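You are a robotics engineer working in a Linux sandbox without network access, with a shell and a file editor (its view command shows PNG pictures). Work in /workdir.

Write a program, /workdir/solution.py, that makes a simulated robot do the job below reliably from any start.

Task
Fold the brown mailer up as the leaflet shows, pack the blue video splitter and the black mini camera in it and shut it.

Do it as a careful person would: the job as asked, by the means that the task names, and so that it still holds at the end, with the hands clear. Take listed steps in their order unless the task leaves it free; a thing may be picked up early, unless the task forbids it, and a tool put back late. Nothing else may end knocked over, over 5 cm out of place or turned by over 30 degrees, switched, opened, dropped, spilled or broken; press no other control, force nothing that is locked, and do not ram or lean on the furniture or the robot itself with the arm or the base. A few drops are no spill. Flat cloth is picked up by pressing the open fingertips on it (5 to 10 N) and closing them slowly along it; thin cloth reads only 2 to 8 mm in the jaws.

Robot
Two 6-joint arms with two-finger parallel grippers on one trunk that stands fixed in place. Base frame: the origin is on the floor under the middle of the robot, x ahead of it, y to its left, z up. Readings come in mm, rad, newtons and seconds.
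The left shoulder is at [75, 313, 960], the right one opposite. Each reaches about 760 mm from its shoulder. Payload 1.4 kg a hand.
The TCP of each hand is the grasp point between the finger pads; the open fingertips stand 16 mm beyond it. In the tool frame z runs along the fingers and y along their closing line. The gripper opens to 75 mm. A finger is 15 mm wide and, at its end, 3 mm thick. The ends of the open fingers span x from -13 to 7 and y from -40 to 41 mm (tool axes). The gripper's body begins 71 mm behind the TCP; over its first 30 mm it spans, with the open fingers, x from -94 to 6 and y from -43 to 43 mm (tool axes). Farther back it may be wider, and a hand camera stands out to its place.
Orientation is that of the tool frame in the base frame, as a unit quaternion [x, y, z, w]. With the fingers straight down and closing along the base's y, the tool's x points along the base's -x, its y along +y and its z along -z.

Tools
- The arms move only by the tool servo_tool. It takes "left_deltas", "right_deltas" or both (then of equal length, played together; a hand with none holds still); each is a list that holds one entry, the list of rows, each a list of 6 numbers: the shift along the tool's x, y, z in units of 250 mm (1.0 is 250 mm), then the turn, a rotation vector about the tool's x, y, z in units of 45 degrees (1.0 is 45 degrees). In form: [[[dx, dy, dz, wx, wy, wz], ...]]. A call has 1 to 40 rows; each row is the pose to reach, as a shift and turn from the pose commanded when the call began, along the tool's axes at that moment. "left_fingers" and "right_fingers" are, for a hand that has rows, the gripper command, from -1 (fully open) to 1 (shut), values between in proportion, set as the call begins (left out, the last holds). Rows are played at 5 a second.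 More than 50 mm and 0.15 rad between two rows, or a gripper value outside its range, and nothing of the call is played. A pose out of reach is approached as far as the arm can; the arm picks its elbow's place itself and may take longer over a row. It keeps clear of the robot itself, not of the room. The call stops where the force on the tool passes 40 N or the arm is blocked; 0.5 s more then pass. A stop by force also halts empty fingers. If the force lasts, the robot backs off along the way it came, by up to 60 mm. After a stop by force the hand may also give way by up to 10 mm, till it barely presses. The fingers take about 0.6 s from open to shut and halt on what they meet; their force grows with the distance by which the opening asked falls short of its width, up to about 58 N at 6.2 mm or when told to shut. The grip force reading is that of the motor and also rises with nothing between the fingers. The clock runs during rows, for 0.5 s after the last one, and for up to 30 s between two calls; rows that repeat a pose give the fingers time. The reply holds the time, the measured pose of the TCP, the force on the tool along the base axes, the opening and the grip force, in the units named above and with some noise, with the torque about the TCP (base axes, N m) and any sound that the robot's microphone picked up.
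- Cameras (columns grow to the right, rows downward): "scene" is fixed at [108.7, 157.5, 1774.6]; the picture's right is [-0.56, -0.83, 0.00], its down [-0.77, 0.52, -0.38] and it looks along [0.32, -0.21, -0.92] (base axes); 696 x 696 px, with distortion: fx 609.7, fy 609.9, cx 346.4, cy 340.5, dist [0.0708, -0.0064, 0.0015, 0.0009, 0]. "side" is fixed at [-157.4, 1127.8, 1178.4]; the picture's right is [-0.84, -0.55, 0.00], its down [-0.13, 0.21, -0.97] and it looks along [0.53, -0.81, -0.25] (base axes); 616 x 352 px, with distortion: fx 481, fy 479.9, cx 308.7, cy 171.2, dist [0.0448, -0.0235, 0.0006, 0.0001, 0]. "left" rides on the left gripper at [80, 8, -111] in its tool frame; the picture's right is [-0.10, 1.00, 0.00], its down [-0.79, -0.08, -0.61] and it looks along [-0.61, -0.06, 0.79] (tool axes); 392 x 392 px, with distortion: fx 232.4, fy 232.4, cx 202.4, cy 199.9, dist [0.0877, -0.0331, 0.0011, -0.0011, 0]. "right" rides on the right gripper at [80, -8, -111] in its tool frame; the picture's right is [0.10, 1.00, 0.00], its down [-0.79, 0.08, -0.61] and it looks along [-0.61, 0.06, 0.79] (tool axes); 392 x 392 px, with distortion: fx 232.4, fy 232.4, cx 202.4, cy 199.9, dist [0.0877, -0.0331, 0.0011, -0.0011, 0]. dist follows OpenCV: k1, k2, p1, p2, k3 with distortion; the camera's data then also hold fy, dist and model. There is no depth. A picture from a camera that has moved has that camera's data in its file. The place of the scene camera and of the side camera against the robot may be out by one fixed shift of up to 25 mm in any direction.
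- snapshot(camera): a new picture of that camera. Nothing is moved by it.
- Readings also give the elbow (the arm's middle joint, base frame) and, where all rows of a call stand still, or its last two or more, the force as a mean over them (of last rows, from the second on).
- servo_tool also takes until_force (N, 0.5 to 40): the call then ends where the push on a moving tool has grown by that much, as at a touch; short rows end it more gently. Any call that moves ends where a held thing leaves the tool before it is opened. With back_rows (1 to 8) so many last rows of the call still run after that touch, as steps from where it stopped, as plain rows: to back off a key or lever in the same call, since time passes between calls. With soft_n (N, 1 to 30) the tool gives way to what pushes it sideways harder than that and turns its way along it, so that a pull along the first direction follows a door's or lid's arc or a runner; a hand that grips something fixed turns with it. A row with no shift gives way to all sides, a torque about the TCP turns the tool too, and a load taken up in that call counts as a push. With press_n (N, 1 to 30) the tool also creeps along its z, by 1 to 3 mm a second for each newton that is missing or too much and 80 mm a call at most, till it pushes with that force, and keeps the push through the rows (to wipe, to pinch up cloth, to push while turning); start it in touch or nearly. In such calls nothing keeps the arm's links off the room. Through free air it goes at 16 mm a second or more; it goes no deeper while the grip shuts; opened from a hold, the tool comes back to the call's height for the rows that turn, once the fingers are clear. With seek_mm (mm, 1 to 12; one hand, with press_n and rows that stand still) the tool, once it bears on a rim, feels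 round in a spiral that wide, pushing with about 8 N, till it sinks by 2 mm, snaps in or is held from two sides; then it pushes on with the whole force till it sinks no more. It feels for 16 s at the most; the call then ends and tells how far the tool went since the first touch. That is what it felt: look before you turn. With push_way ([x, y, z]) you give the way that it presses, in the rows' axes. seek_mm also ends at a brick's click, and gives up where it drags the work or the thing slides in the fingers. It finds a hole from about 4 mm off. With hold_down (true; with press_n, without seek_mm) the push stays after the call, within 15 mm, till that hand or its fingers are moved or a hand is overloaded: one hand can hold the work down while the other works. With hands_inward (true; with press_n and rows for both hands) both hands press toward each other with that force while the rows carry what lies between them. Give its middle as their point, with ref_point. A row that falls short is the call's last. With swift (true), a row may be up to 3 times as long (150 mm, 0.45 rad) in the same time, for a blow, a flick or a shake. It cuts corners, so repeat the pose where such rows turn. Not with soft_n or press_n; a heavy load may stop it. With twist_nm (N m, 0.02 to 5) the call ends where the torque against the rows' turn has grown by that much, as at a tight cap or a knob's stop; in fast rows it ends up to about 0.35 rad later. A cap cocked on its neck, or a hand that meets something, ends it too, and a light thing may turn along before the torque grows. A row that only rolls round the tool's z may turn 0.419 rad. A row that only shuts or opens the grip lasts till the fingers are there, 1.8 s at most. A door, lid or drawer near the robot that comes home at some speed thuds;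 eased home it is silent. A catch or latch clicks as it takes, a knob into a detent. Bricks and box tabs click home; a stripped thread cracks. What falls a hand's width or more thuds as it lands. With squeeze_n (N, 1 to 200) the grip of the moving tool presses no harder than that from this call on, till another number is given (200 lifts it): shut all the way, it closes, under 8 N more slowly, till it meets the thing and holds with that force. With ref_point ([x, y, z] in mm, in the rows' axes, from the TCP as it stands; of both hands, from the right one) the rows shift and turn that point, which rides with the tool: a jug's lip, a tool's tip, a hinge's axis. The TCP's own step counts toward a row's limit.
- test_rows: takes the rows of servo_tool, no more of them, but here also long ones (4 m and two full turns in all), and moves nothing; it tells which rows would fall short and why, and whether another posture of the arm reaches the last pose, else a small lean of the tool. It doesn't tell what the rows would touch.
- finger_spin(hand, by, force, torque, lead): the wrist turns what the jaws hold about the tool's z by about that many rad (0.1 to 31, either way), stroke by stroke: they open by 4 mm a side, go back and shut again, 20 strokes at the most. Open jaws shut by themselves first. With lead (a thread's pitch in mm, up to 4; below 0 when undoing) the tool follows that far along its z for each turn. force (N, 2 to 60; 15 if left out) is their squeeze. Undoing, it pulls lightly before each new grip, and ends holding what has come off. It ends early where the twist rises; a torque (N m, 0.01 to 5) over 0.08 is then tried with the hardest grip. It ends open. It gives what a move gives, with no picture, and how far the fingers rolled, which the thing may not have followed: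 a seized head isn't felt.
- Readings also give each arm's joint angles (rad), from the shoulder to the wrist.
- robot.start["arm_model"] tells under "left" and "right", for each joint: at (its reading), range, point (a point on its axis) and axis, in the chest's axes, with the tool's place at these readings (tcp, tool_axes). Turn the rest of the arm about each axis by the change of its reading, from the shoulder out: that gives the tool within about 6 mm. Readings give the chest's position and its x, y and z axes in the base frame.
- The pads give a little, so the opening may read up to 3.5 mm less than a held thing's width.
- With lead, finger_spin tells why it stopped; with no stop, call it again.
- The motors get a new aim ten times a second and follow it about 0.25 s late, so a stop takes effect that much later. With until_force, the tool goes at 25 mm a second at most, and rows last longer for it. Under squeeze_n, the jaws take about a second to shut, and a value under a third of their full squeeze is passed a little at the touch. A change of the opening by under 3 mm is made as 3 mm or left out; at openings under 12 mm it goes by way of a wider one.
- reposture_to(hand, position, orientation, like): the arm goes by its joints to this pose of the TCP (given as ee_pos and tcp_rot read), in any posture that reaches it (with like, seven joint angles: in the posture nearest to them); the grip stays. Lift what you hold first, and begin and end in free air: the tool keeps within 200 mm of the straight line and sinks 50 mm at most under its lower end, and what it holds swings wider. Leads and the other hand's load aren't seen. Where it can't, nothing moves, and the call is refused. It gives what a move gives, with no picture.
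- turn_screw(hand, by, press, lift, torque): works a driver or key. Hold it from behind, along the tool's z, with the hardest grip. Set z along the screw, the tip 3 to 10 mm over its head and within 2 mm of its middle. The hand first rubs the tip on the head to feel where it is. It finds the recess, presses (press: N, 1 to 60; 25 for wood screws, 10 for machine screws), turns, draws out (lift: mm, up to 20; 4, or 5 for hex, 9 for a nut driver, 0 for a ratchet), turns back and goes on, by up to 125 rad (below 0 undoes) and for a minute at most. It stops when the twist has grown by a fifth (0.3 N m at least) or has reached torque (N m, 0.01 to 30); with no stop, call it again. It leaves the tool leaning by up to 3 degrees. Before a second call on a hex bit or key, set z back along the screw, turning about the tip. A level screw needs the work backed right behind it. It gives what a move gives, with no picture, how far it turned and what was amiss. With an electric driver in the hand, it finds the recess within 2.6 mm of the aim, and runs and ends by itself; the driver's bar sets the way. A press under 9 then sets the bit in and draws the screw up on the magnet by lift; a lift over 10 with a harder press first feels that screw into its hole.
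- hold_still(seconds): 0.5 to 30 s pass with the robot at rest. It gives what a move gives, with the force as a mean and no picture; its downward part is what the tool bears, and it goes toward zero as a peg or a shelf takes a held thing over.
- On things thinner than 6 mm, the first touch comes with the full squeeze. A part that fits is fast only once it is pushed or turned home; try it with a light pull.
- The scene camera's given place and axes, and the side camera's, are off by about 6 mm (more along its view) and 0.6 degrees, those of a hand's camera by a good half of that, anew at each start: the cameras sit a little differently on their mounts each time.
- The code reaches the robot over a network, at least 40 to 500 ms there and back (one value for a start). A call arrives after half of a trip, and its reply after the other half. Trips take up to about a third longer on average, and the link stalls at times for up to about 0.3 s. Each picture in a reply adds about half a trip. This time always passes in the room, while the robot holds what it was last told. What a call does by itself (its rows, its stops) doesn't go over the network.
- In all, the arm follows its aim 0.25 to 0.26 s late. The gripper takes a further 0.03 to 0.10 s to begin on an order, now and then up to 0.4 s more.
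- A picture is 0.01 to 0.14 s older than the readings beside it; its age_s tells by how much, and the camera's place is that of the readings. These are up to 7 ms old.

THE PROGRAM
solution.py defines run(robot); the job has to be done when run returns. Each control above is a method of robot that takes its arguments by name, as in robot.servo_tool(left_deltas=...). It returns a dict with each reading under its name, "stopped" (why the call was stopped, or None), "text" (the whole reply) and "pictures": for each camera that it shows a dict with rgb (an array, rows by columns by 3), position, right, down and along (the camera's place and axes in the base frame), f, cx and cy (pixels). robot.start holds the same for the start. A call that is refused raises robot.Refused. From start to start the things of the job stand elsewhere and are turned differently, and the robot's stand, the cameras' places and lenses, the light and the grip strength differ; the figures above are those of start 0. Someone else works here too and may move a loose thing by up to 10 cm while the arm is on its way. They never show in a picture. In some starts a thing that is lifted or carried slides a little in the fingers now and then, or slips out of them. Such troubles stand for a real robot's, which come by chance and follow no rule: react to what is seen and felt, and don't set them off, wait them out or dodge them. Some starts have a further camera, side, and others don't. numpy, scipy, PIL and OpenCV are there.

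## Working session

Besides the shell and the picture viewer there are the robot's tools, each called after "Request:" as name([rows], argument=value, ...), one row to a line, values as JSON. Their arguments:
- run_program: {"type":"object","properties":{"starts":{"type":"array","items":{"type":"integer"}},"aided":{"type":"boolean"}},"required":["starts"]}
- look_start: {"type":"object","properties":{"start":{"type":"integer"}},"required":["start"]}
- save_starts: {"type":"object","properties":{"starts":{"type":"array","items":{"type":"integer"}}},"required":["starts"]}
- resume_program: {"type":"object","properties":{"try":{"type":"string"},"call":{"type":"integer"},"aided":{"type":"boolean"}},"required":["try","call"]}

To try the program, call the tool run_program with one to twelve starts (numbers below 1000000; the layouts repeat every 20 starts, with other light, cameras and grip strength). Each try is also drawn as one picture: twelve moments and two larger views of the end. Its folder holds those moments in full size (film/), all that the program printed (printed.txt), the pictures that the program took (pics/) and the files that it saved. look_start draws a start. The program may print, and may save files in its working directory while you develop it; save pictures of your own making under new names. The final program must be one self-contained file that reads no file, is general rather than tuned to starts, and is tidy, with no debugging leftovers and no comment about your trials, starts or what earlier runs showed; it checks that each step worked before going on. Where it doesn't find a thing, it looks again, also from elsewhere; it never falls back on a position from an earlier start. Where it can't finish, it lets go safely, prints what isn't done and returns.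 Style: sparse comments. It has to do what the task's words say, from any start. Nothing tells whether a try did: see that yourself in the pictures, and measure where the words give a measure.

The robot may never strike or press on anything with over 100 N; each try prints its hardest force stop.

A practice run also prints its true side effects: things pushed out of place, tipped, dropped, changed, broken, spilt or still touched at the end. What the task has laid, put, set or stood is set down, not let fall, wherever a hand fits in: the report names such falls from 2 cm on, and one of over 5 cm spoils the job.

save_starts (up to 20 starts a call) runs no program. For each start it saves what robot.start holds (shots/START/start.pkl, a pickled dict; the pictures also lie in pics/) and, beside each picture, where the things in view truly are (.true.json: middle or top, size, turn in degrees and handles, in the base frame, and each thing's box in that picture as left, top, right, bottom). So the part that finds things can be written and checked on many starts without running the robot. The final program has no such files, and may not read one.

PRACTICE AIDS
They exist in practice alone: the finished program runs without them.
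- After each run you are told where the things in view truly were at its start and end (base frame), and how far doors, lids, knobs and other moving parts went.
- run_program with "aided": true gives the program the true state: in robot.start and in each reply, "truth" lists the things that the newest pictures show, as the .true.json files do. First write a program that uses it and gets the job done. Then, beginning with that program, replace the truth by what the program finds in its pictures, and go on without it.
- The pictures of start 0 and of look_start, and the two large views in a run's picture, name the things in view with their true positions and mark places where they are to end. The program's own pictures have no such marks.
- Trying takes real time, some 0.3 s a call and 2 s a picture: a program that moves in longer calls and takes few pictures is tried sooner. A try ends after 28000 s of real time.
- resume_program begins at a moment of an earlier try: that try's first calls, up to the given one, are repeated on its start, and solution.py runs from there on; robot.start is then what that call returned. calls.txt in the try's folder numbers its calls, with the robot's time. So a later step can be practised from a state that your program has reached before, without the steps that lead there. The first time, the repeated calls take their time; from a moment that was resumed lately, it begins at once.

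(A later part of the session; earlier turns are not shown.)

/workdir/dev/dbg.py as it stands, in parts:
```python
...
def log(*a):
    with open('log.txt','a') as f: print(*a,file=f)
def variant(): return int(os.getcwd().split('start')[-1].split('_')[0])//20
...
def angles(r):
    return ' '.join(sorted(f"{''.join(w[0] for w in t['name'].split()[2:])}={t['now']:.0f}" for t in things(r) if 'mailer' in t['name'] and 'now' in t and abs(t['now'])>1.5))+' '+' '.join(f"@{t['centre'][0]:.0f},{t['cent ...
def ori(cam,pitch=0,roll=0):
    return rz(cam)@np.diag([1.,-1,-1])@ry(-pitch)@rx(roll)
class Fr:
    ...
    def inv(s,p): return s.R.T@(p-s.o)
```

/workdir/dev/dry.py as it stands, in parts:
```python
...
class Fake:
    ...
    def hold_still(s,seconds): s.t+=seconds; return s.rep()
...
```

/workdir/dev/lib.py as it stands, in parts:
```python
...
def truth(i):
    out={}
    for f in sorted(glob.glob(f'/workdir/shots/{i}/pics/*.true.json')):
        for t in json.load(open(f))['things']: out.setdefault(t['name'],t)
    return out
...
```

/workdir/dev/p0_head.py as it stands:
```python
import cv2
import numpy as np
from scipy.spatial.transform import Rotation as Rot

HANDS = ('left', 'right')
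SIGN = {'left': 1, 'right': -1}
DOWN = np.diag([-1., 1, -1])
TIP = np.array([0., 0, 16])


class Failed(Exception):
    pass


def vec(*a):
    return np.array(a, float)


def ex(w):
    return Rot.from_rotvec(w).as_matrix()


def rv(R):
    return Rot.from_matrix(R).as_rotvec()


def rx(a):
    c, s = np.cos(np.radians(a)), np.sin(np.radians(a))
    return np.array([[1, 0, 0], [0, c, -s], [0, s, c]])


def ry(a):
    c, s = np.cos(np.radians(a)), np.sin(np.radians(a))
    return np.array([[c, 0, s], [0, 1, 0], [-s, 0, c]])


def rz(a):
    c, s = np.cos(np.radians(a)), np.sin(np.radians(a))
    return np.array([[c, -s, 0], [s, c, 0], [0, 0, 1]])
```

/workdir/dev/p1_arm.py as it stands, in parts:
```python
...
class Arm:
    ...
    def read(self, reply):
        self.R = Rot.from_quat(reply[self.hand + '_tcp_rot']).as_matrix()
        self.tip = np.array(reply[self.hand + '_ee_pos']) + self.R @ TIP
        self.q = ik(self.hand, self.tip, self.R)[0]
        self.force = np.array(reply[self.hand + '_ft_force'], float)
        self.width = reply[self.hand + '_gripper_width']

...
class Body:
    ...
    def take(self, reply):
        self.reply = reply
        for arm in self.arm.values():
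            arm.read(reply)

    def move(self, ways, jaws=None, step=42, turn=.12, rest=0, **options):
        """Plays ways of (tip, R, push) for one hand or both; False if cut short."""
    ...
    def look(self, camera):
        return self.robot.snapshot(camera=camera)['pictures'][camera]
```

```bash
cd /workdir; cat dev/dbg.py; cat dev/e6.py; cat dev/dry.py; cat dev/lib.py; cat dev/mont.py; cat show.sh
```

```text
import os,time,pickle
np.set_printoptions(precision=1, suppress=True, linewidth=200)
def log(*a):
    with open('log.txt','a') as f: print(*a,file=f)
def variant(): return int(os.getcwd().split('start')[-1].split('_')[0])//20
REC=[]; T0=time.time()
_move=Body.move
def _m(self,ways,*a,**k):
    ok=_move(self,ways,*a,**k)
    extra=[l for l in self.reply['text'].split('\n') if l and not l.startswith(('left_','right_','chest','time_s','left joints','right joints','stops so far'))]
    if extra: log('   TEXT',[e[:170] for e in extra])
    REC.append(dict(r={k:v for k,v in self.reply.items() if k!='pictures'},hands=list(ways),wall=time.time()-T0,arms={h:dict(aim=a.aim,sent=a.sent,drag=a.drag,q=a.q,q_aim=a.q_aim) for h,a in self.arm.items()}))
    pickle.dump(REC,open('log.pkl','wb'))
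    return ok
Body.move=_m
_look=Body.look
def _l(self,cam):
    r=self.robot.snapshot(camera=cam)
    REC.append(dict(snap=cam,truth=r.get('truth'),r={k:v for k,v in self.reply.items() if k!='pictures'},wall=time.time()-T0))
    pickle.dump(REC,open('log.pkl','wb'))
    return r['pictures'][cam]
Body.look=_l
def things(r):
    t=r.get('truth',[]); return t['things'] if isinstance(t,dict) else t
def angles(r):
    return ' '.join(sorted(f"{''.join(w[0] for w in t['name'].split()[2:])}={t['now']:.0f}" for t in things(r) if 'mailer' in t['name'] and 'now' in t and abs(t['now'])>1.5))+' '+' '.join(f"@{t['centre'][0]:.0f},{t['centre'][1]:.0f},{t['yaw']:.0f}"+(f" tilt {t['tilt']}" if t.get('tilt') else '') for t in things(r) if t['name']=='brown mailer')
def ori(cam,pitch=0,roll=0):
    return rz(cam)@np.diag([1.,-1,-1])@ry(-pitch)@rx(roll)
class Fr:
    def __init__(s,r):
        m=[t for t in things(r) if t['name']=='brown mailer'][0]
        s.o=vec(m['centre'][0],m['centre'][1],740); s.R=rz(m['yaw'])
    def __call__(s,p,O,f=(0,0,0),*own):
        return (s.o+s.R@np.array(p,float),s.R@O,s.R@np.array(f,float),*own)
    def inv(s,p): return s.R.T@(p-s.o)
def run(robot):
    b=Body(robot); B=Fr(robot.start); V=variant()%4; A=b.arm['left']
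    def rep(tag): log(tag,b.reply['time_s'],'tip',B.inv(A.tip),'err',B.R.T@(A.tip-A.aim[0]),'F',B.R.T@A.force,angles(b.reply))
    OR=ori(-60,10,-25); hold=(90,0); N=8
    if V==0: # side wall
        O=lambda a:ori(-80,0,8); H=vec(-108,0,1.5); D=vec(-1,0,0); L=141.5+3; 
    if V==1: # front wall
        O=lambda a:ori(180,0,-8); H=vec(-70,-59,1.5); D=vec(0,-1,0); L=68+3; hold=(100,30); N=10
    if V==2: # front ear
        O=lambda a:ori(-110,0,5); H=vec(-105,-88,1.5); D=vec(-1,0,0); L=54+3; hold=(90,-80); OR=ori(-30,10,-15); N=10
    Z=vec(0,0,1)
    def P(r,z,f=(0,0,0),*own): return B(H+D*r+Z*(z-1.5),O(0),f,*own)
    def Q(r,a,n=0,t=0):
        c,s=np.cos(np.radians(a)),np.sin(np.radians(a)); e=D*c+Z*s
        return B(H+e*r,O(a),-n*e+t*(Z*c-D*s))
    b.move({'left':[P(L+9,100),P(L+9,15)],'right':[B((*hold,150),OR),B((*hold,15),OR)]},jaws={'left':0,'right':0}); rep('above')
    b.move({'left':[P(L+9,0,-2*Z,8)],'right':[B((*hold,3),OR,-18*Z,8)]}); rep('land')
    z0=B.inv(A.tip)[2]; H[2]=z0
    b.move({'left':[B(H+D*L,O(0),-D*N*.6-Z*1.5,3),B(H+D*L,O(0),-D*N-Z*1.5)]}); rep('push')
    L=(B.inv(A.tip)-H)@D
    b.look('left')
    for a in (5,12,25,40,60):
        b.move({'left':[Q(L,x,N,1) for x in np.linspace(a*.6,a,3)]},step=5); rep(f'lift{a}')
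        if a in(12,60): b.look('left')
    b.move({'left':[Q(L,60),Q(L+20,55),Q(L+20,20)]},step=10); rep('rel')
    b.move({'left':[P(L+10,6),P(L-15,6)]},step=10); rep('under')
    r=L-15
    for way in ([30,45,70,90],[70,45,25],[45,70,90,110,130],[110,90,70,45]):
        b.move({'left':[Q(r,a) for a in way]},step=20); rep(f'a{way[-1]}')
    b.look('left')
import sys,os,pickle,numpy as np,json
sys.path.insert(0,'/workdir/dev')
from lib import load,truth
src=open('/workdir/solution.py').read(); G={}
exec(src,G); Rot=G['Rot']; ik=G['ik']; fk=G['fk']
class Fake:
    Refused=Exception
    def __init__(s,i):
        s.start=load(i%20); s.tr=list(truth(i%20).values()); s.start['truth']=s.tr; s.n=0; s.t=0
        s.P={h:(np.array(s.start[h+'_ee_pos']),Rot.from_quat(s.start[h+'_tcp_rot']).as_matrix()) for h in('left','right')}
    def rep(s):
        r=dict(s.start); r["text"]=""; r["stopped"]=None; r['time_s']=round(s.t,1)
        for h,(p,R) in s.P.items(): r[h+'_ee_pos']=list(p); r[h+'_tcp_rot']=list(Rot.from_matrix(R).as_quat())
        return r
    def servo_tool(s,**k):
        k.pop("until_force",0)
        s.n+=1
        for h in('left','right'):
            if h+'_deltas' in k:
                p0,R0=s.P[h]; worst=(9,None)
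                for i,row in enumerate(k[h+'_deltas'][0]):
                    p=p0+R0@np.array(row[:3])*250; R=R0@Rot.from_rotvec(np.array(row[3:])*np.pi/4).as_matrix()
                    q,m=ik(h,p+R[:,2]*16,R)
                    if m<worst[0]: worst=(m,i,np.round(q,2),np.round(p))
                    s.P[h]=(p,R)
                if worst[0]<.05: print('call',s.n,h,'margin %.2f'%worst[0],'row',*map(lambda a:np.round(a,2).tolist(),worst[1:]))
                n=len(k[h+'_deltas'][0])
        s.t+=n*.2+.8
        return s.rep()
    def snapshot(s,camera): return s.rep()
    def hold_still(s,seconds): s.t+=seconds; return s.rep()
for i in map(int,sys.argv[1:]):
    d=f'/tmp/dry_start{i}'; os.makedirs(d,exist_ok=True); os.chdir(d); open('log.txt','w')
    f=Fake(i); G['run'](f); print('start',i,'time',round(f.t),'calls',f.n)
import numpy as np, cv2, pickle, json, glob, os
def load(i):
    return pickle.load(open(f'/workdir/shots/{i}/start.pkl','rb'))
def truth(i):
    out={}
    for f in sorted(glob.glob(f'/workdir/shots/{i}/pics/*.true.json')):
        for t in json.load(open(f))['things']: out.setdefault(t['name'],t)
    return out
def project(c,P):
    P=np.asarray(P,float); d=P-np.asarray(c['position'])
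    z=d@np.asarray(c['along']); x=d@np.asarray(c['right'])/z; y=d@np.asarray(c['down'])/z
    k1,k2,p1,p2,k3=c.get('dist',[0]*5); r2=x*x+y*y
    s=1+k1*r2+k2*r2*r2+k3*r2**3
    xd=x*s+2*p1*x*y+p2*(r2+2*x*x); yd=y*s+p1*(r2+2*y*y)+2*p2*x*y
    return np.stack([c['f']*xd+c['cx'],c.get('fy',c['f'])*yd+c['cy']],-1)
def rect(c,o,u,v,ur,vr,s=2):
    U,V=np.meshgrid(np.arange(ur[0],ur[1],np.sign(ur[1]-ur[0])/s),np.arange(vr[0],vr[1],np.sign(vr[1]-vr[0])/s))
    P=np.asarray(o)+U[...,None]*np.asarray(u)+V[...,None]*np.asarray(v)
    p=project(c,P).astype(np.float32)
    return cv2.remap(c['rgb'],p[...,0],p[...,1],cv2.INTER_CUBIC)
def save(n,im): cv2.imwrite(n,im[...,::-1] if im.ndim==3 else im)
def loadpic(f):
    c=json.load(open(f.replace('.png','.json'))); c['rgb']=cv2.imread(f)[...,::-1].copy(); return c
def ray(c,px):
    K=np.array([[c['f'],0,c['cx']],[0,c.get('fy',c['f']),c['cy']],[0,0,1]])
    n=cv2.undistortPoints(np.array(px,float).reshape(-1,1,2),K,np.array(c.get('dist',[0]*5),float)).reshape(-1,2)
    d=n[:,:1]*np.array(c['right'])+n[:,1:]*np.array(c['down'])+np.array(c['along'])
    return d/np.linalg.norm(d,axis=1)[:,None]
def tri(obs):
    A=np.zeros((3,3));b=np.zeros(3)
    for c,px in obs:
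        d=ray(c,px)[0]; M=np.eye(3)-np.outer(d,d); A+=M;b+=M@np.array(c['position'])
    return np.linalg.solve(A,b)
import sys,cv2,numpy as np,os
out=sys.argv[1]; h=int(sys.argv[2]); ncol=int(sys.argv[3]); ims=[]
for f in sys.argv[4:]:
    crop=None
    if ':' in f: f,c=f.split(':'); crop=list(map(int,c.split(',')))
    im=cv2.imread(f)
    if crop: im=im[crop[1]:crop[3],crop[0]:crop[2]]
    s=h/im.shape[0]; im=cv2.resize(im,None,fx=s,fy=s,interpolation=cv2.INTER_CUBIC if s>1 else cv2.INTER_AREA)
    im=im[:h]; 
    cv2.putText(im,os.path.basename(f)[:-4],(4,14),0,.5,(0,255,0),1); ims.append(im)
rows=[np.hstack(ims[i:i+ncol]) for i in range(0,len(ims),ncol)]
W=max(r.shape[1] for r in rows)
cv2.imwrite(out,np.vstack([np.pad(r,((0,0),(0,W-r.shape[1]),(0,0))) for r in rows]))
cd /workdir; date; N=$(ls runs | tail -1 | cut -d_ -f1); for R in $(ls -d runs/${N}_*); do echo "== $R"; cut -c1-${1:-200} $R/log.txt; done
```

View /workdir/start0/pics/000_scene.png

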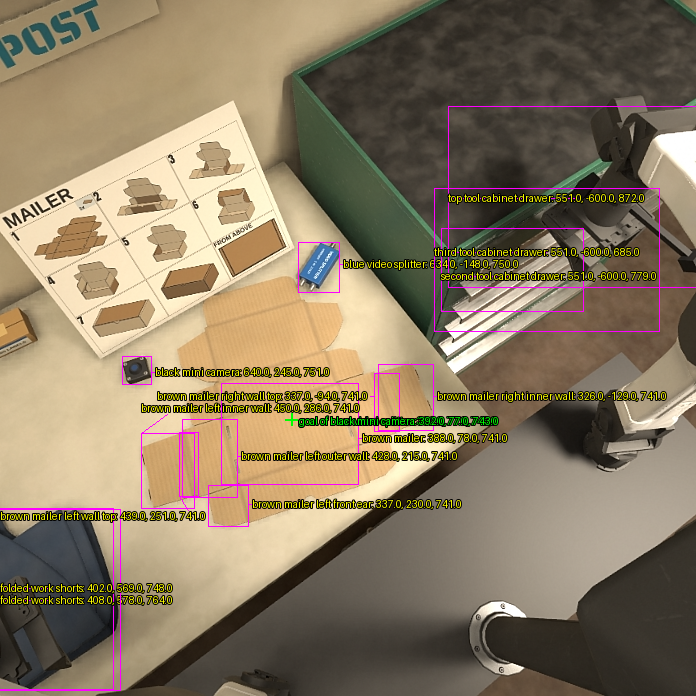

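```bash
cd /workdir; ls -la v; sh show.sh 220; python3 - <<'E'
import sys; sys.path.insert(0,'dev')
from lib import *
t=truth(0)
for k,v in t.items():
    if 'mailer' in k or 'goal' in k or 'splitter' in k or 'camera' in k: print({a:b for a,b in v.items() if a not in('box',)})
E
```

```text
total 8388
drwxr-xr-x 2 agent agent    4096 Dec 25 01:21 .
drwxr-xr-x 8 agent agent    4096 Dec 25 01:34 ..
-rw-r--r-- 1 agent agent 3789073 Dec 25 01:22 all.png
-rw-r--r-- 1 agent agent 1944118 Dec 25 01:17 blank.png
-rw-r--r-- 1 agent agent 1297643 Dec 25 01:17 leaf.png
-rw-r--r-- 1 agent agent 1540714 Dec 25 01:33 m.png
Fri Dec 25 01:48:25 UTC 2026
== runs/007_start0
above 3.8 tip [-260.9   -1.1   13.5] err [ 0.6 -1.1 -1.5] F [-1.  -0.1  1.8]  @388,78,-107
land 5.4 tip [-261.1   -1.4   -1.3] err [ 0.4 -1.4 -1.3] F [-1.4 -0.9  3.9]  @388,78,-107
push 7.4 tip [-248.2   -0.4   -0.4] err [ 4.3 -0.4  0.9] F [-8.9 -0.9  0.4]  @388,78,-107
lift5 9.6 tip [-247.    -0.3   10.8] err [ 0.7 -0.3 -0.2] F [-9.4 -0.1 -0.4] liw=3 lwt=3 @388,78,-107
lift12 11.7 tip [-241.6   -0.1   29.9] err [ 3.5 -0.1  2. ] F [-8.5  1.2  0.4] liw=13 lwt=13 @388,78,-107
lift25 14.7 tip [-192.8   -9.8   55. ] err [42.3 -9.8 -3. ] F [-1.3 -0.7 -1.8] liw=2 @388,78,-107
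lift40 17.4 tip [-177.5   -6.8   82.9] err [38.  -6.8 -6. ] F [-1.   1.3  0.2] liw=2 @388,78,-107
lift60 21.1 tip [-152.4   -5.   106.9] err [ 25.7  -5.  -13.3] F [-0.7  2.3  0.1] liw=2 @388,78,-107
rel 25.6 tip [-257.8   -0.5   54.2] err [ 0.7 -0.5  0.6] F [ 2.9 -4.6  0.5] liw=2 @388,78,-107
under 28.2 tip [-249.9   -0.1    2.5] err [-16.7  -0.1  -0.8] F [-5.3  1.4  0.5] liw=2 @388,78,-107
a90 31.6 tip [-106.7   -0.2  124.5] err [ 1.3 -0.2  0.5] F [-0.1  2.9 -0.5] liw=4 lwt=2 @388,78,-107
a25 34.2 tip [-221.4   -2.6   51. ] err [ 0.1 -2.6 -0.7] F [ 1.  -2.3  0.8] liw=4 lwt=2 @388,78,-107
a130 38.1 tip [-27.4  -1.5  93.5] err [ 0.1 -1.5 -1.2] F [-1.2 -2.9  1.6] lwt=2 @388,78,-107
a45 41.4 tip [-198.     1.6   85.5] err [-1.4  1.6 -1.8] F [-0.4  2.2 -0.4] liw=4 lwt=2 @388,78,-107
== runs/007_start20
above 4.6 tip [ -69.9 -140.9   11.9] err [ 0.1 -1.9 -3.1] F [ 0.1 -0.5  0.7]  @388,78,-107
land 6.7 tip [ -69.9 -144.1   -0.7] err [ 0.1 -5.1 -0.7] F [-0.3 -1.5  7.1]  @388,78,-107
push 8.7 tip [-50.1 -55.   23. ] err [19.9 75.  23.6] F [ 2.1  0.6 -0.9]  @398,79,-111
lift5 13.8 tip [-54.1  34.6  38.3] err [15.9 89.6 39.4] F [ 0.4 -1.9  0.2]  @398,79,-111
lift12 15.3 tip [-54.9  32.3  35.4] err [15.1 87.4 36.9] F [-0.2 -1.5  1.5]  @398,79,-111
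lift25 17.6 tip [-53.3  25.8  28.3] err [16.7 81.2 30.6] F [-0.8 -0.8  0.6]  @398,79,-111
lift40 19.1 tip [-56.4   7.1  13.8] err [13.6 63.1 17. ] F [-0.1  0.4  0.9]  @398,79,-111
lift60 20.7 tip [-57.7 -10.9   2.5] err [12.3 46.1  6.7] F [1.7 0.5 5. ]  @398,79,-111
rel 23.6 tip [-69.6 -74.8   3.1] err [ 0.4 -0.8 -1.7] F [-1.3 -1.2  2.1]  @397,79,-111
under 25.4 tip [-69.8 -41.9   3.3] err [ 0.2 -1.9 -0.5] F [-0.2 -3.   0.8]  @398,79,-111
a90 27.2 tip [-68.6 -42.1   1. ] err [ 1.4 16.9 20.7] F [ 1.9 -0.8 13. ]  @398,79,-111
a25 28.8 tip [-69.6 -41.2   1.8] err [ 0.4  0.6 10.5] F [ 0.3 -5.1  7.3]  @398,79,-111
a130 30.7 tip [-67.3 -42.7   1.4] err [ 2.7 28.5 16.6] F [0.8 2.5 6. ]  @398,79,-111
a45 32.5 tip [-69.4 -41.8   0.7] err [ 0.6  3.8 14.8] F [ 2.1 -5.7 14. ]  @398,79,-111
== runs/007_start40
above 3.6 tip [-169.5  -88.    12.6] err [ 1.5 -0.  -2.4] F [ 0.1 -0.2  1. ]  @388,78,-107
land 5.0 tip [-169.   -89.4   -1.3] err [ 2.  -1.4 -1.3] F [-0.1  0.7  4.9]  @388,78,-107
push 6.6 tip [-157.2  -89.3   -0.9] err [ 4.8 -1.3  0.4] F [-11.5   1.6   3.8]  @388,78,-107
lift5 8.2 tip [-156.5  -89.1    2.6] err [ 0.5 -1.1 -0.6] F [-11.8  -0.4  -1. ] lfe=3 @388,78,-107
lift12 9.4 tip [-155.5  -87.7    9. ] err [ 0.5  0.3 -0.5] F [-12.1   0.5   0. ] lfe=10 @388,77,-107
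lift25 10.8 tip [-152.9  -87.2   19.1] err [-0.7  0.8 -1.6] F [-10.8  -1.8   0.6] lfe=21 @388,77,-107
lift40 12.4 tip [-146.6  -86.7   32. ] err [-1.6  1.3 -0.2] F [-8.1 -1.6  3. ] lfe=36 @388,77,-107
lift60 14.4 tip [-135.6  -86.    43.6] err [-4.5  2.  -0.2] F [-7.1 -0.2  6.1] lfe=54 @388,77,-107
rel 17.4 tip [-174.2  -89.8   22.8] err [-1.4 -1.8 -0.6] F [0.3 0.1 1.5] lfe=24 @388,77,-107
under 19.2 tip [-159.1  -89.3    7.4] err [-16.9  -1.3   4.2] F [-6.   1.2  0.5] lfe=29 @388,77,-107
a90 20.7 tip [-109.5  -89.8   37.8] err [-4.5 -1.8  2. ] F [-1.  -0.4 -2. ] lfe=92 @388,77,-107
a25 21.9 tip [-149.5  -87.5   18.9] err [-10.9   0.5   4.6] F [-0.9 -2.1  4.1] lfe=48 @388,77,-107
a130 23.5 tip [-83.5 -86.7  27.4] err [-2.4  1.3  0.3] F [-1.3  0.3  1.2] lfe=129 @388,77,-107
a45 24.9 tip [-134.9  -87.2   23. ] err [-3.6  0.8 -1.9] F [ 1.7 -1.4  1.7] lfe=71 @388,77,-107
{'name': 'brown mailer', 'centre': [388.0, 78.0, 741.0], 'size': [216.0, 118.0, 3.0], 'yaw': -107.0, 'tilt': 0, 'foot_top_z': [740.0, 743.0]}
{'name': 'blue video splitter', 'centre': [634.0, -148.0, 750.0], 'size': [113.0, 44.0, 20.0], 'yaw': 117.0, 'tilt': 0, 'foot_top_z': [740.0, 760.0]}
{'name': 'brown mailer inside', 'top': [392.0, 77.0, 743.0], 'size': [172.0, 91.0], 'yaw': -107.0}
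{'name': 'black mini camera', 'centre': [640.0, 245.0, 751.0], 'size': [40.0, 40.0, 22.0], 'yaw': -14.0, 'tilt': 0, 'foot_top_z': [740.0, 762.0]}
{'name': 'brown mailer left front ear', 'centre': [337.0, 230.0, 741.0], 'handles': [[347.0, 249.0, 741.0]], 'moves': 'turns', 'axis': [0.96, -0.28, 0.0], 'pivot': [328.0, 206.0, 741.0], 'now': -0.0, 'shut_open': [90.0, 0.0]}
{'name': 'brown mailer left inner wall', 'centre': [450.0, 286.0, 741.0], 'handles': [[457.0, 311.0, 741.0]], 'moves': 'turns', 'axis': [0.96, -0.28, 0.0], 'pivot': [440.0, 254.0, 741.0], 'now': 0.0, 'shut_open': [90.0, 0.0]}
{'name': 'brown mailer right inner wall', 'centre': [326.0, -129.0, 741.0], 'handles': [[319.0, -154.0, 741.0]], 'moves': 'turns', 'axis': [-0.96, 0.28, 0.0], 'pivot': [336.0, -97.0, 741.0], 'now': 0.0, 'shut_open': [90.0, 0.0]}
{'name': 'brown mailer left wall top', 'centre': [439.0, 251.0, 741.0], 'moves': 'turns', 'axis': [0.96, -0.28, 0.0], 'pivot': [438.0, 247.0, 741.0], 'now': 0.0, 'shut_open': [90.0, 0.0]}
{'name': 'brown mailer left outer wall', 'centre': [428.0, 215.0, 741.0], 'moves': 'turns', 'axis': [0.96, -0.28, 0.0], 'pivot': [419.0, 182.0, 741.0], 'now': -0.0, 'shut_open': [90.0, 0.0]}
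{'name': 'brown mailer right wall top', 'centre': [337.0, -94.0, 741.0], 'moves': 'turns', 'axis': [-0.96, 0.28, 0.0], 'pivot': [338.0, -91.0, 741.0], 'now': 0.0, 'shut_open': [90.0, 0.0]}
```

View /workdir/v/leaf.png

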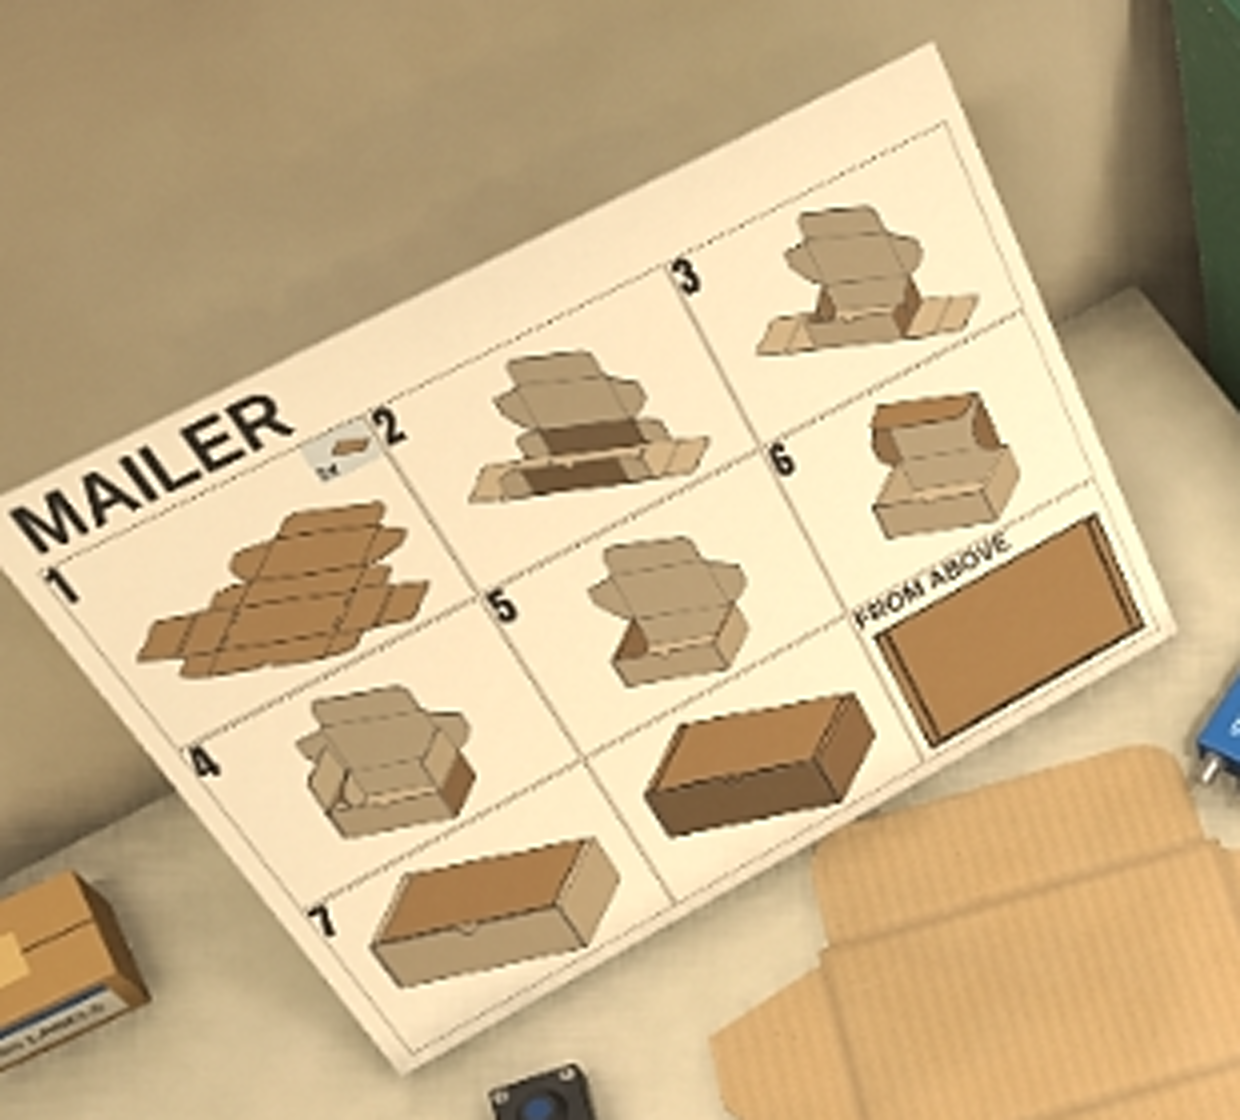

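View /workdir/v/blank.png

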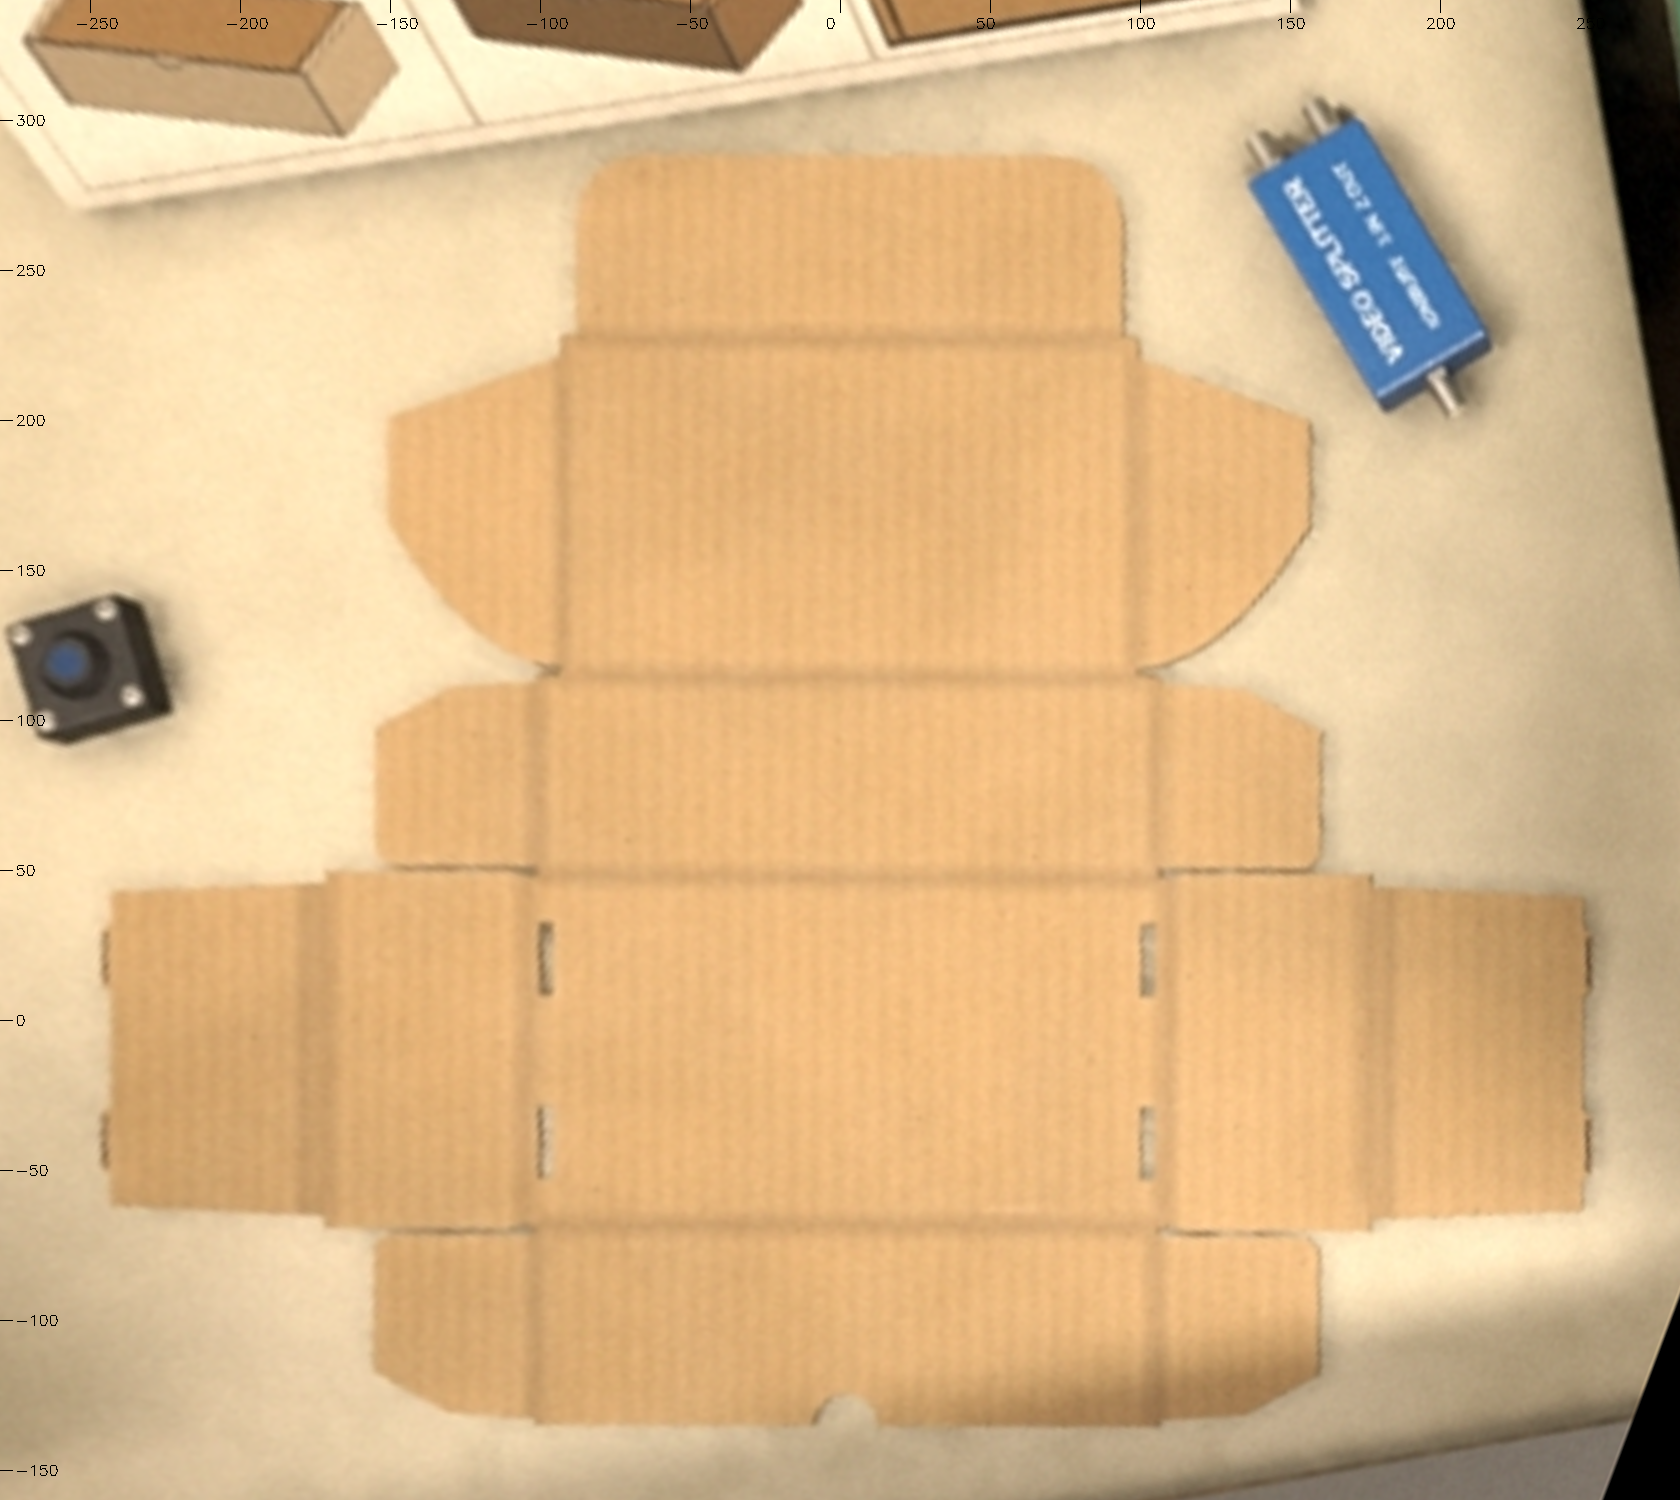

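View /workdir/v/all.png

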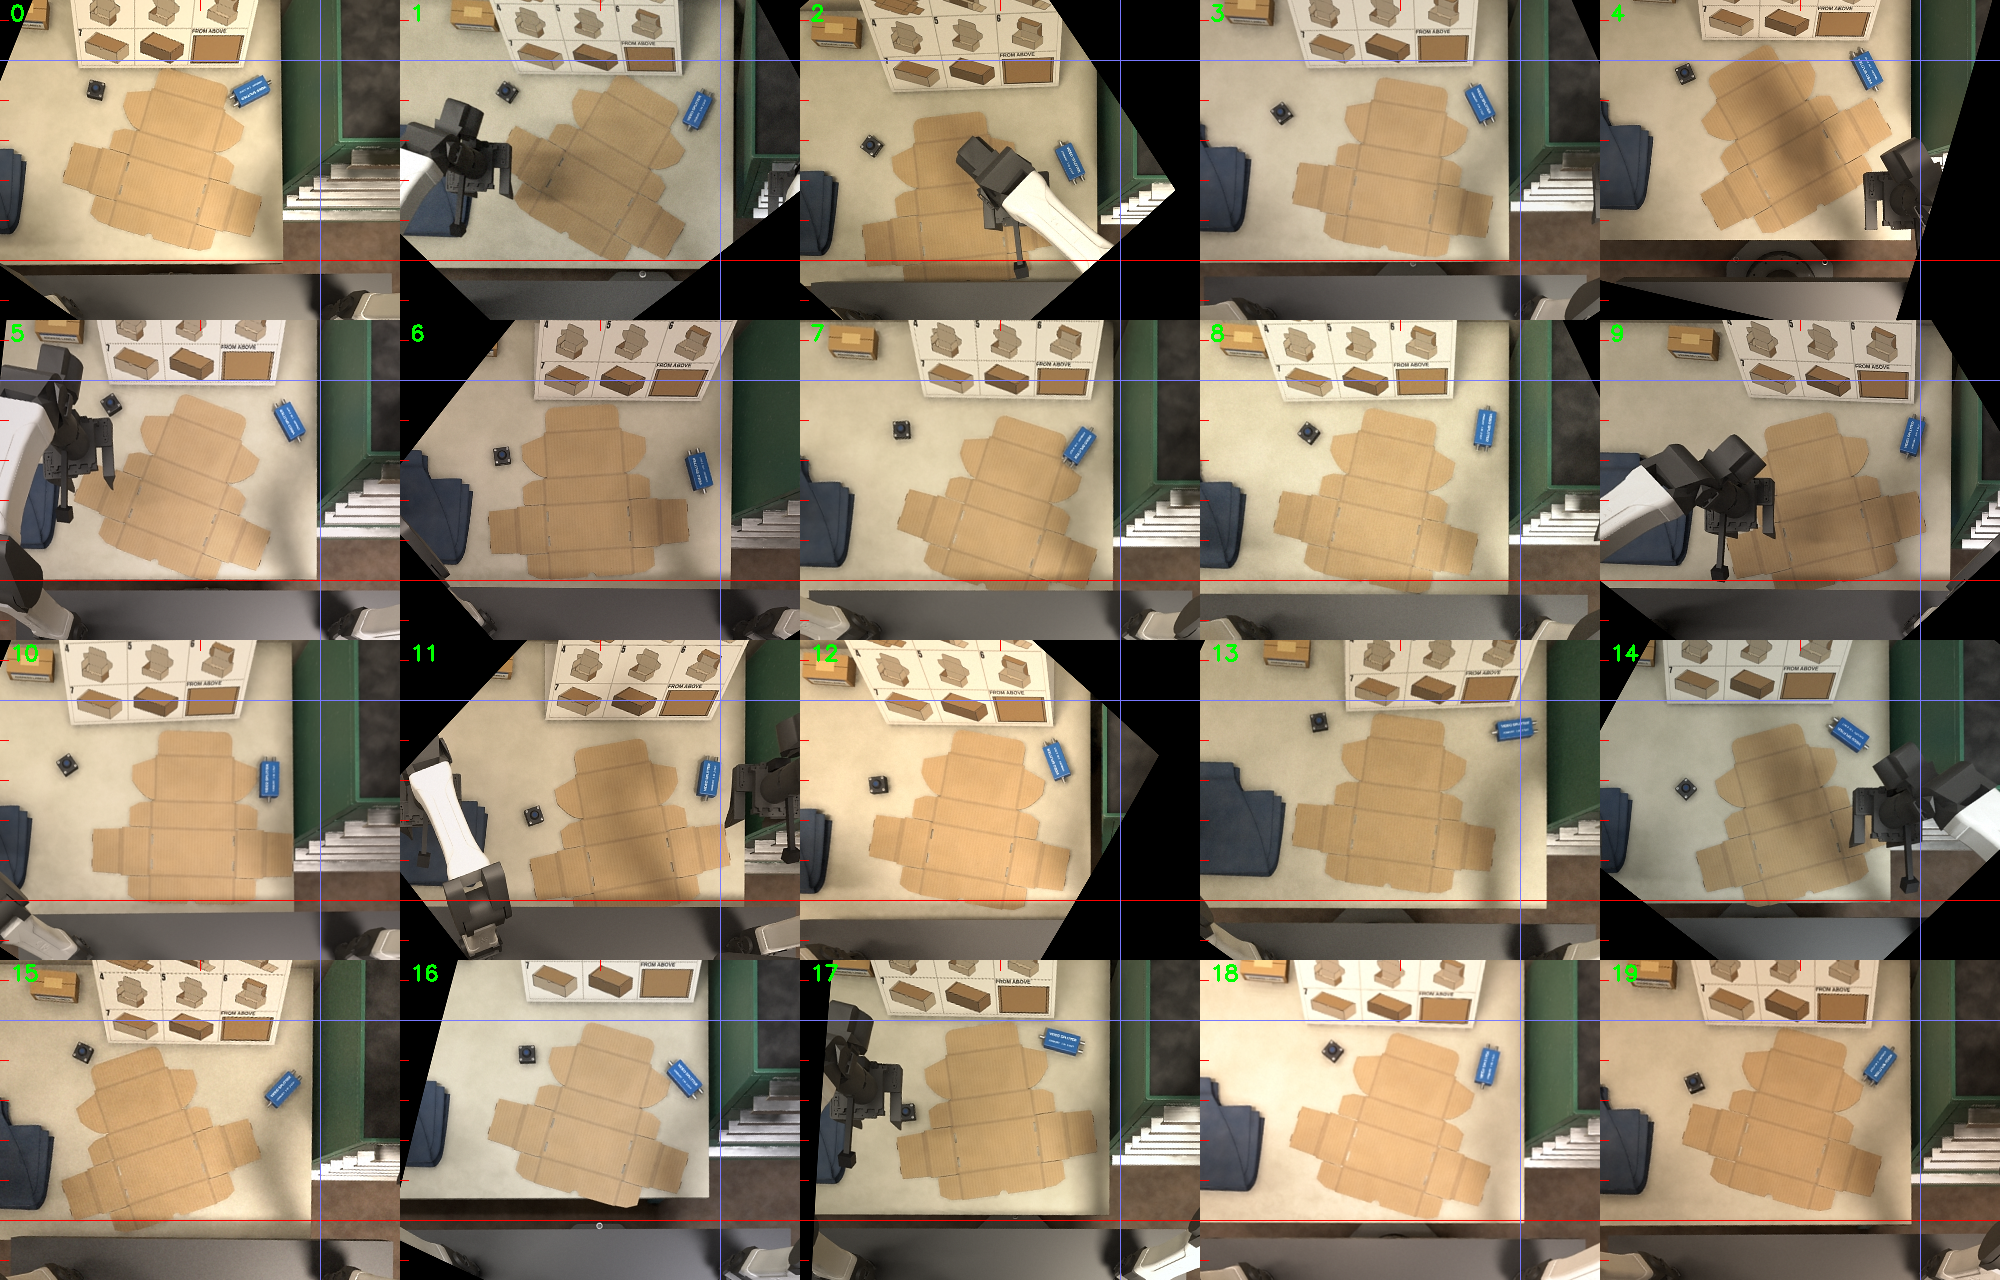

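```bash
cd /workdir/dev; cat > x0.py <<'E'
U,V_,Z=np.eye(3)
class X:
    def __init__(s,robot):
        s.b=Body(robot); s.B=Fr(robot.start); s.L=s.b.arm['left']; s.R=s.b.arm['right']
    def frame(s): s.B=Fr(s.b.reply)
    def rep(s,tag,h='left'):
        A=s.b.arm[h]; B=s.B
        log(tag,s.b.reply['time_s'],h[0],B.inv(A.tip),'e',B.R.T@(A.tip-A.aim[0]),'F',B.R.T@A.force,'w%.0f'%A.width,angles(s.b.reply))
    def go(s,tag,jaws=None,show=None,**k):
        ways={h:[s.B(*w) for w in k.pop(h)] for h in HANDS if h in k}
        ok=s.b.move(ways,jaws=jaws,**k)
        for h in (show or list(ways)[:1] or ['left']): s.rep(tag,h)
        return ok
    def at(s,h): return s.B.inv(s.b.arm[h].tip)
    def lift(s,h,H,D,L,O,N=7,upto=70,gap=7,side=0):
        H=vec(*H); D=vec(*D); S=np.cross(Z,D)*side
        s.go('above',**{h:[(H+D*(L+gap)+Z*60,O),(H+D*(L+gap)+Z*12,O)]})
        s.go('land',**{h:[(H+D*(L+gap)-Z*1.5,O,-2*Z,6)]})
        p=s.at(h); H[2]=p[2]
        s.go('slide',**{h:[(H+D*(L-2),O,-D*3-Z*2.5,3)]})
        p=s.at(h); L=(p-H)@D
        s.go('load',**{h:[(H+D*L,O,-D*N-Z*2+S*N,3)]})
        p=s.at(h); L=(p-H)@D
        def Q(a):
            c,n=np.cos(np.radians(a)),np.sin(np.radians(a)); e=D*c+Z*n
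            return (H+e*L,O,-N*e+(Z*c-D*n)*min(1.5,a/15)+S*N)
        s.go('l20',**{h:[Q(a) for a in (3,8,14,20)]},step=8)
        s.go('lift',**{h:[Q(a) for a in np.linspace(28,upto,6)]},step=12)
        e=Q(upto)[0]
        s.go('rel',**{h:[(e,O),(e+Z*12+D*8,O),(H+D*(L+10)+Z*L*.8,O)]},step=20)
        return H,D
def arc(H,D,r,a): return vec(*H)+r*(vec(*D)*np.cos(np.radians(a))+Z*np.sin(np.radians(a)))
E
cat > e7.py <<'E'
def run(robot):
    x=X(robot); V=variant()%4; b=x.b
    if V==0:
        OR=ori(-60,0,-15); O=ori(-90,0,5); hold=(50,93)
        x.go('pre',left=[((-166,90,120),O)],right=[((*hold,150),OR),((*hold,15),OR),((*hold,3),OR,-18*Z,8)],jaws={'left':0,'right':0})
        H,D=x.lift('left',(-105,88,1.5),(-1,0,0),57,O)
        P=lambda a,roll=20,r=36:(arc(H,D,r,a),ori(-90,0,roll))
        def free(tag):
            p=x.at('left'); x.go(tag,left=[P(a) for a in (100,70)]+[((-150,88,75),O)],rest=3)
        x.go('under',left=[((-170,88,10),ori(-90,0,20)),P(15,r=50),P(40,r=42),P(70),P(100),P(130,10)],step=20)
        x.go('free',left=[P(100),P(70),P(40,r=50),P(25,r=60)],rest=3)
        x.go('a175',left=[P(50,r=42),P(70),P(100),P(130,10),P(155,5),((-68,88,7),O,-4*Z)],step=20)
        x.go('free',left=[P(150,5),P(120),P(90),P(60),P(35,r=50)],rest=1)
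        b.take(robot.hold_still(seconds=6)); x.rep('wait')
        x.go('a175',left=[P(70),P(100),P(130,10),P(155,5),((-68,88,7),O,-4*Z)],step=20)
        b.take(robot.hold_still(seconds=8)); x.rep('wait')
        x.go('free',left=[P(150,5),P(120),P(90),P(60),P(35,r=50)],rest=1)
        O2=ori(-90,0,0)
        x.go('rev',left=[((-150,88,80),O2),((-60,88,80),O2),(arc(H,D,38,140),O2),(arc(H,D,38,110),O2),(arc(H,D,38,80),O2),(arc(H,D,38,60),O2)],step=25)
        x.go('free',left=[(arc(H,D,38,90),O2),(arc(H,D,38,135),O2)],rest=2)
        x.go('rev0',left=[(arc(H,D,38,a),O2) for a in (100,70,40)]+[((-143,88,3),O2,-4*Z)],step=25)
        x.go('free',left=[(arc(H,D,38,a),O2) for a in (40,70,100,135)],rest=2)
    if V==1:
        OR=ori(-30,20,-5); O=ori(-100,-5,0); hold=(75,35)
        x.go('pre',left=[((-40,-137,160),O)],right=[((*hold,150),OR),((*hold,15),OR),((*hold,3),OR,-20*Z,8)],jaws={'left':0,'right':0})
        H,D=x.lift('left',(-40,-59,1.5),(0,-1,0),73,O,N=6,side=.25)
        b.look('left'); x.frame()
        H=vec(-70,-59,0)
        P=lambda a,roll=-15,r=52:(arc(H,D,r,a),ori(-170,0,roll))
        x.go('under',left=[((-70,-140,70),ori(-170,0,-10)),((-70,-135,10),ori(-170,0,-10)),P(20,r=62),P(45,r=56),P(70),P(100)],step=20)
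        x.go('a130',left=[P(130,-10)],step=20)
        x.go('a175',left=[P(155,-5),((-70,-8,8),ori(-170,0,0),-6*Z)],step=20)
        x.go('free',left=[P(150,-5),P(120),P(90),P(60),P(45,r=60)],rest=1)
        b.take(robot.hold_still(seconds=4)); x.rep('wait'); b.look('scene')
    if V==2:
        OR=ori(-60,0,-15); O=ori(-90,0,5); hold=(50,0)
        x.go('pre',left=[((-262,0,120),O)],right=[((*hold,150),OR),((*hold,15),OR),((*hold,3),OR,-18*Z,8)],jaws={'left':0,'right':0})
        H,D=x.lift('left',(-180,0,1.5),(-1,0,0),72.5,O,upto=75)
        b.look('left')
        P=lambda a,roll=20,r=52:(arc(H,D,r,a),ori(-90,0,roll))
        x.go('under',left=[((-258,0,10),ori(-90,0,20)),P(20,r=62),P(45,r=56),P(70)],step=20)
        for a in (100,130,155): x.go(f'a{a}',left=[P(a,10)],step=20)
        x.go('a180',left=[((-128,0,9),O,-5*Z)],step=20)
        x.go('free',left=[P(150,5),P(120),P(90),P(60),P(45,r=60)],rest=1)
        b.look('scene')
    if V==3:
        OL=ori(-120,0,15); OR=ori(-60,0,-15)
        x.go('pre',left=[((-95,0,120),OL),((-95,0,15),OL),((-95,0,3),OL,-5*Z,8)],right=[((95,0,120),OR),((95,0,15),OR),((95,0,3),OR,-5*Z,8)],jaws={'left':0,'right':0},show=HANDS)
        for o,yaw in (((375,50),-98),((365,30),-90),((365,30),-90),((400,30),-90),((440,30),-90)):
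            x.B.o[:2]=o; x.B.R=rz(yaw)
            x.go('drag',left=[((-95,0,3),OL,-5*Z)],right=[((95,0,3),OR,-5*Z)],step=10,show=HANDS)
        b.look('scene')
E
cat p0_head.py p1_arm.py dbg.py x0.py e7.py > ../solution.py; python3 dry.py 0 20 40 60
```

```text
call 1 left margin 0.00 row 10 [0.17, 1.27, 0.25, 1.51, 1.48, -0.12] [549.0, 204.0, 866.0]
call 1 right margin 0.00 row 13 [0.53, 1.29, 0.25, 1.51, 1.32, 0.32] [460.0, 1.0, 866.0]
start 0 time 56 calls 18
start 20 time 34 calls 12
start 40 time 28 calls 14
start 60 time 11 calls 6
```

```bash
cd /workdir/dev; python3 - <<'E'
s=open('e7.py').read()
a,b=s.split("    if V==1:")
a=a.replace("ori(-60,0,-15)","ori(-60,15,-15)").replace("ori(-90,0,","ori(-90,12,")
open('e7.py','w').write(a+"    if V==1:"+b)
E
cat p0_head.py p1_arm.py dbg.py x0.py e7.py > ../solution.py; python3 dry.py 0 20 40 60
```

```text
start 0 time 56 calls 18
start 20 time 34 calls 12
start 40 time 28 calls 14
start 60 time 11 calls 6
```

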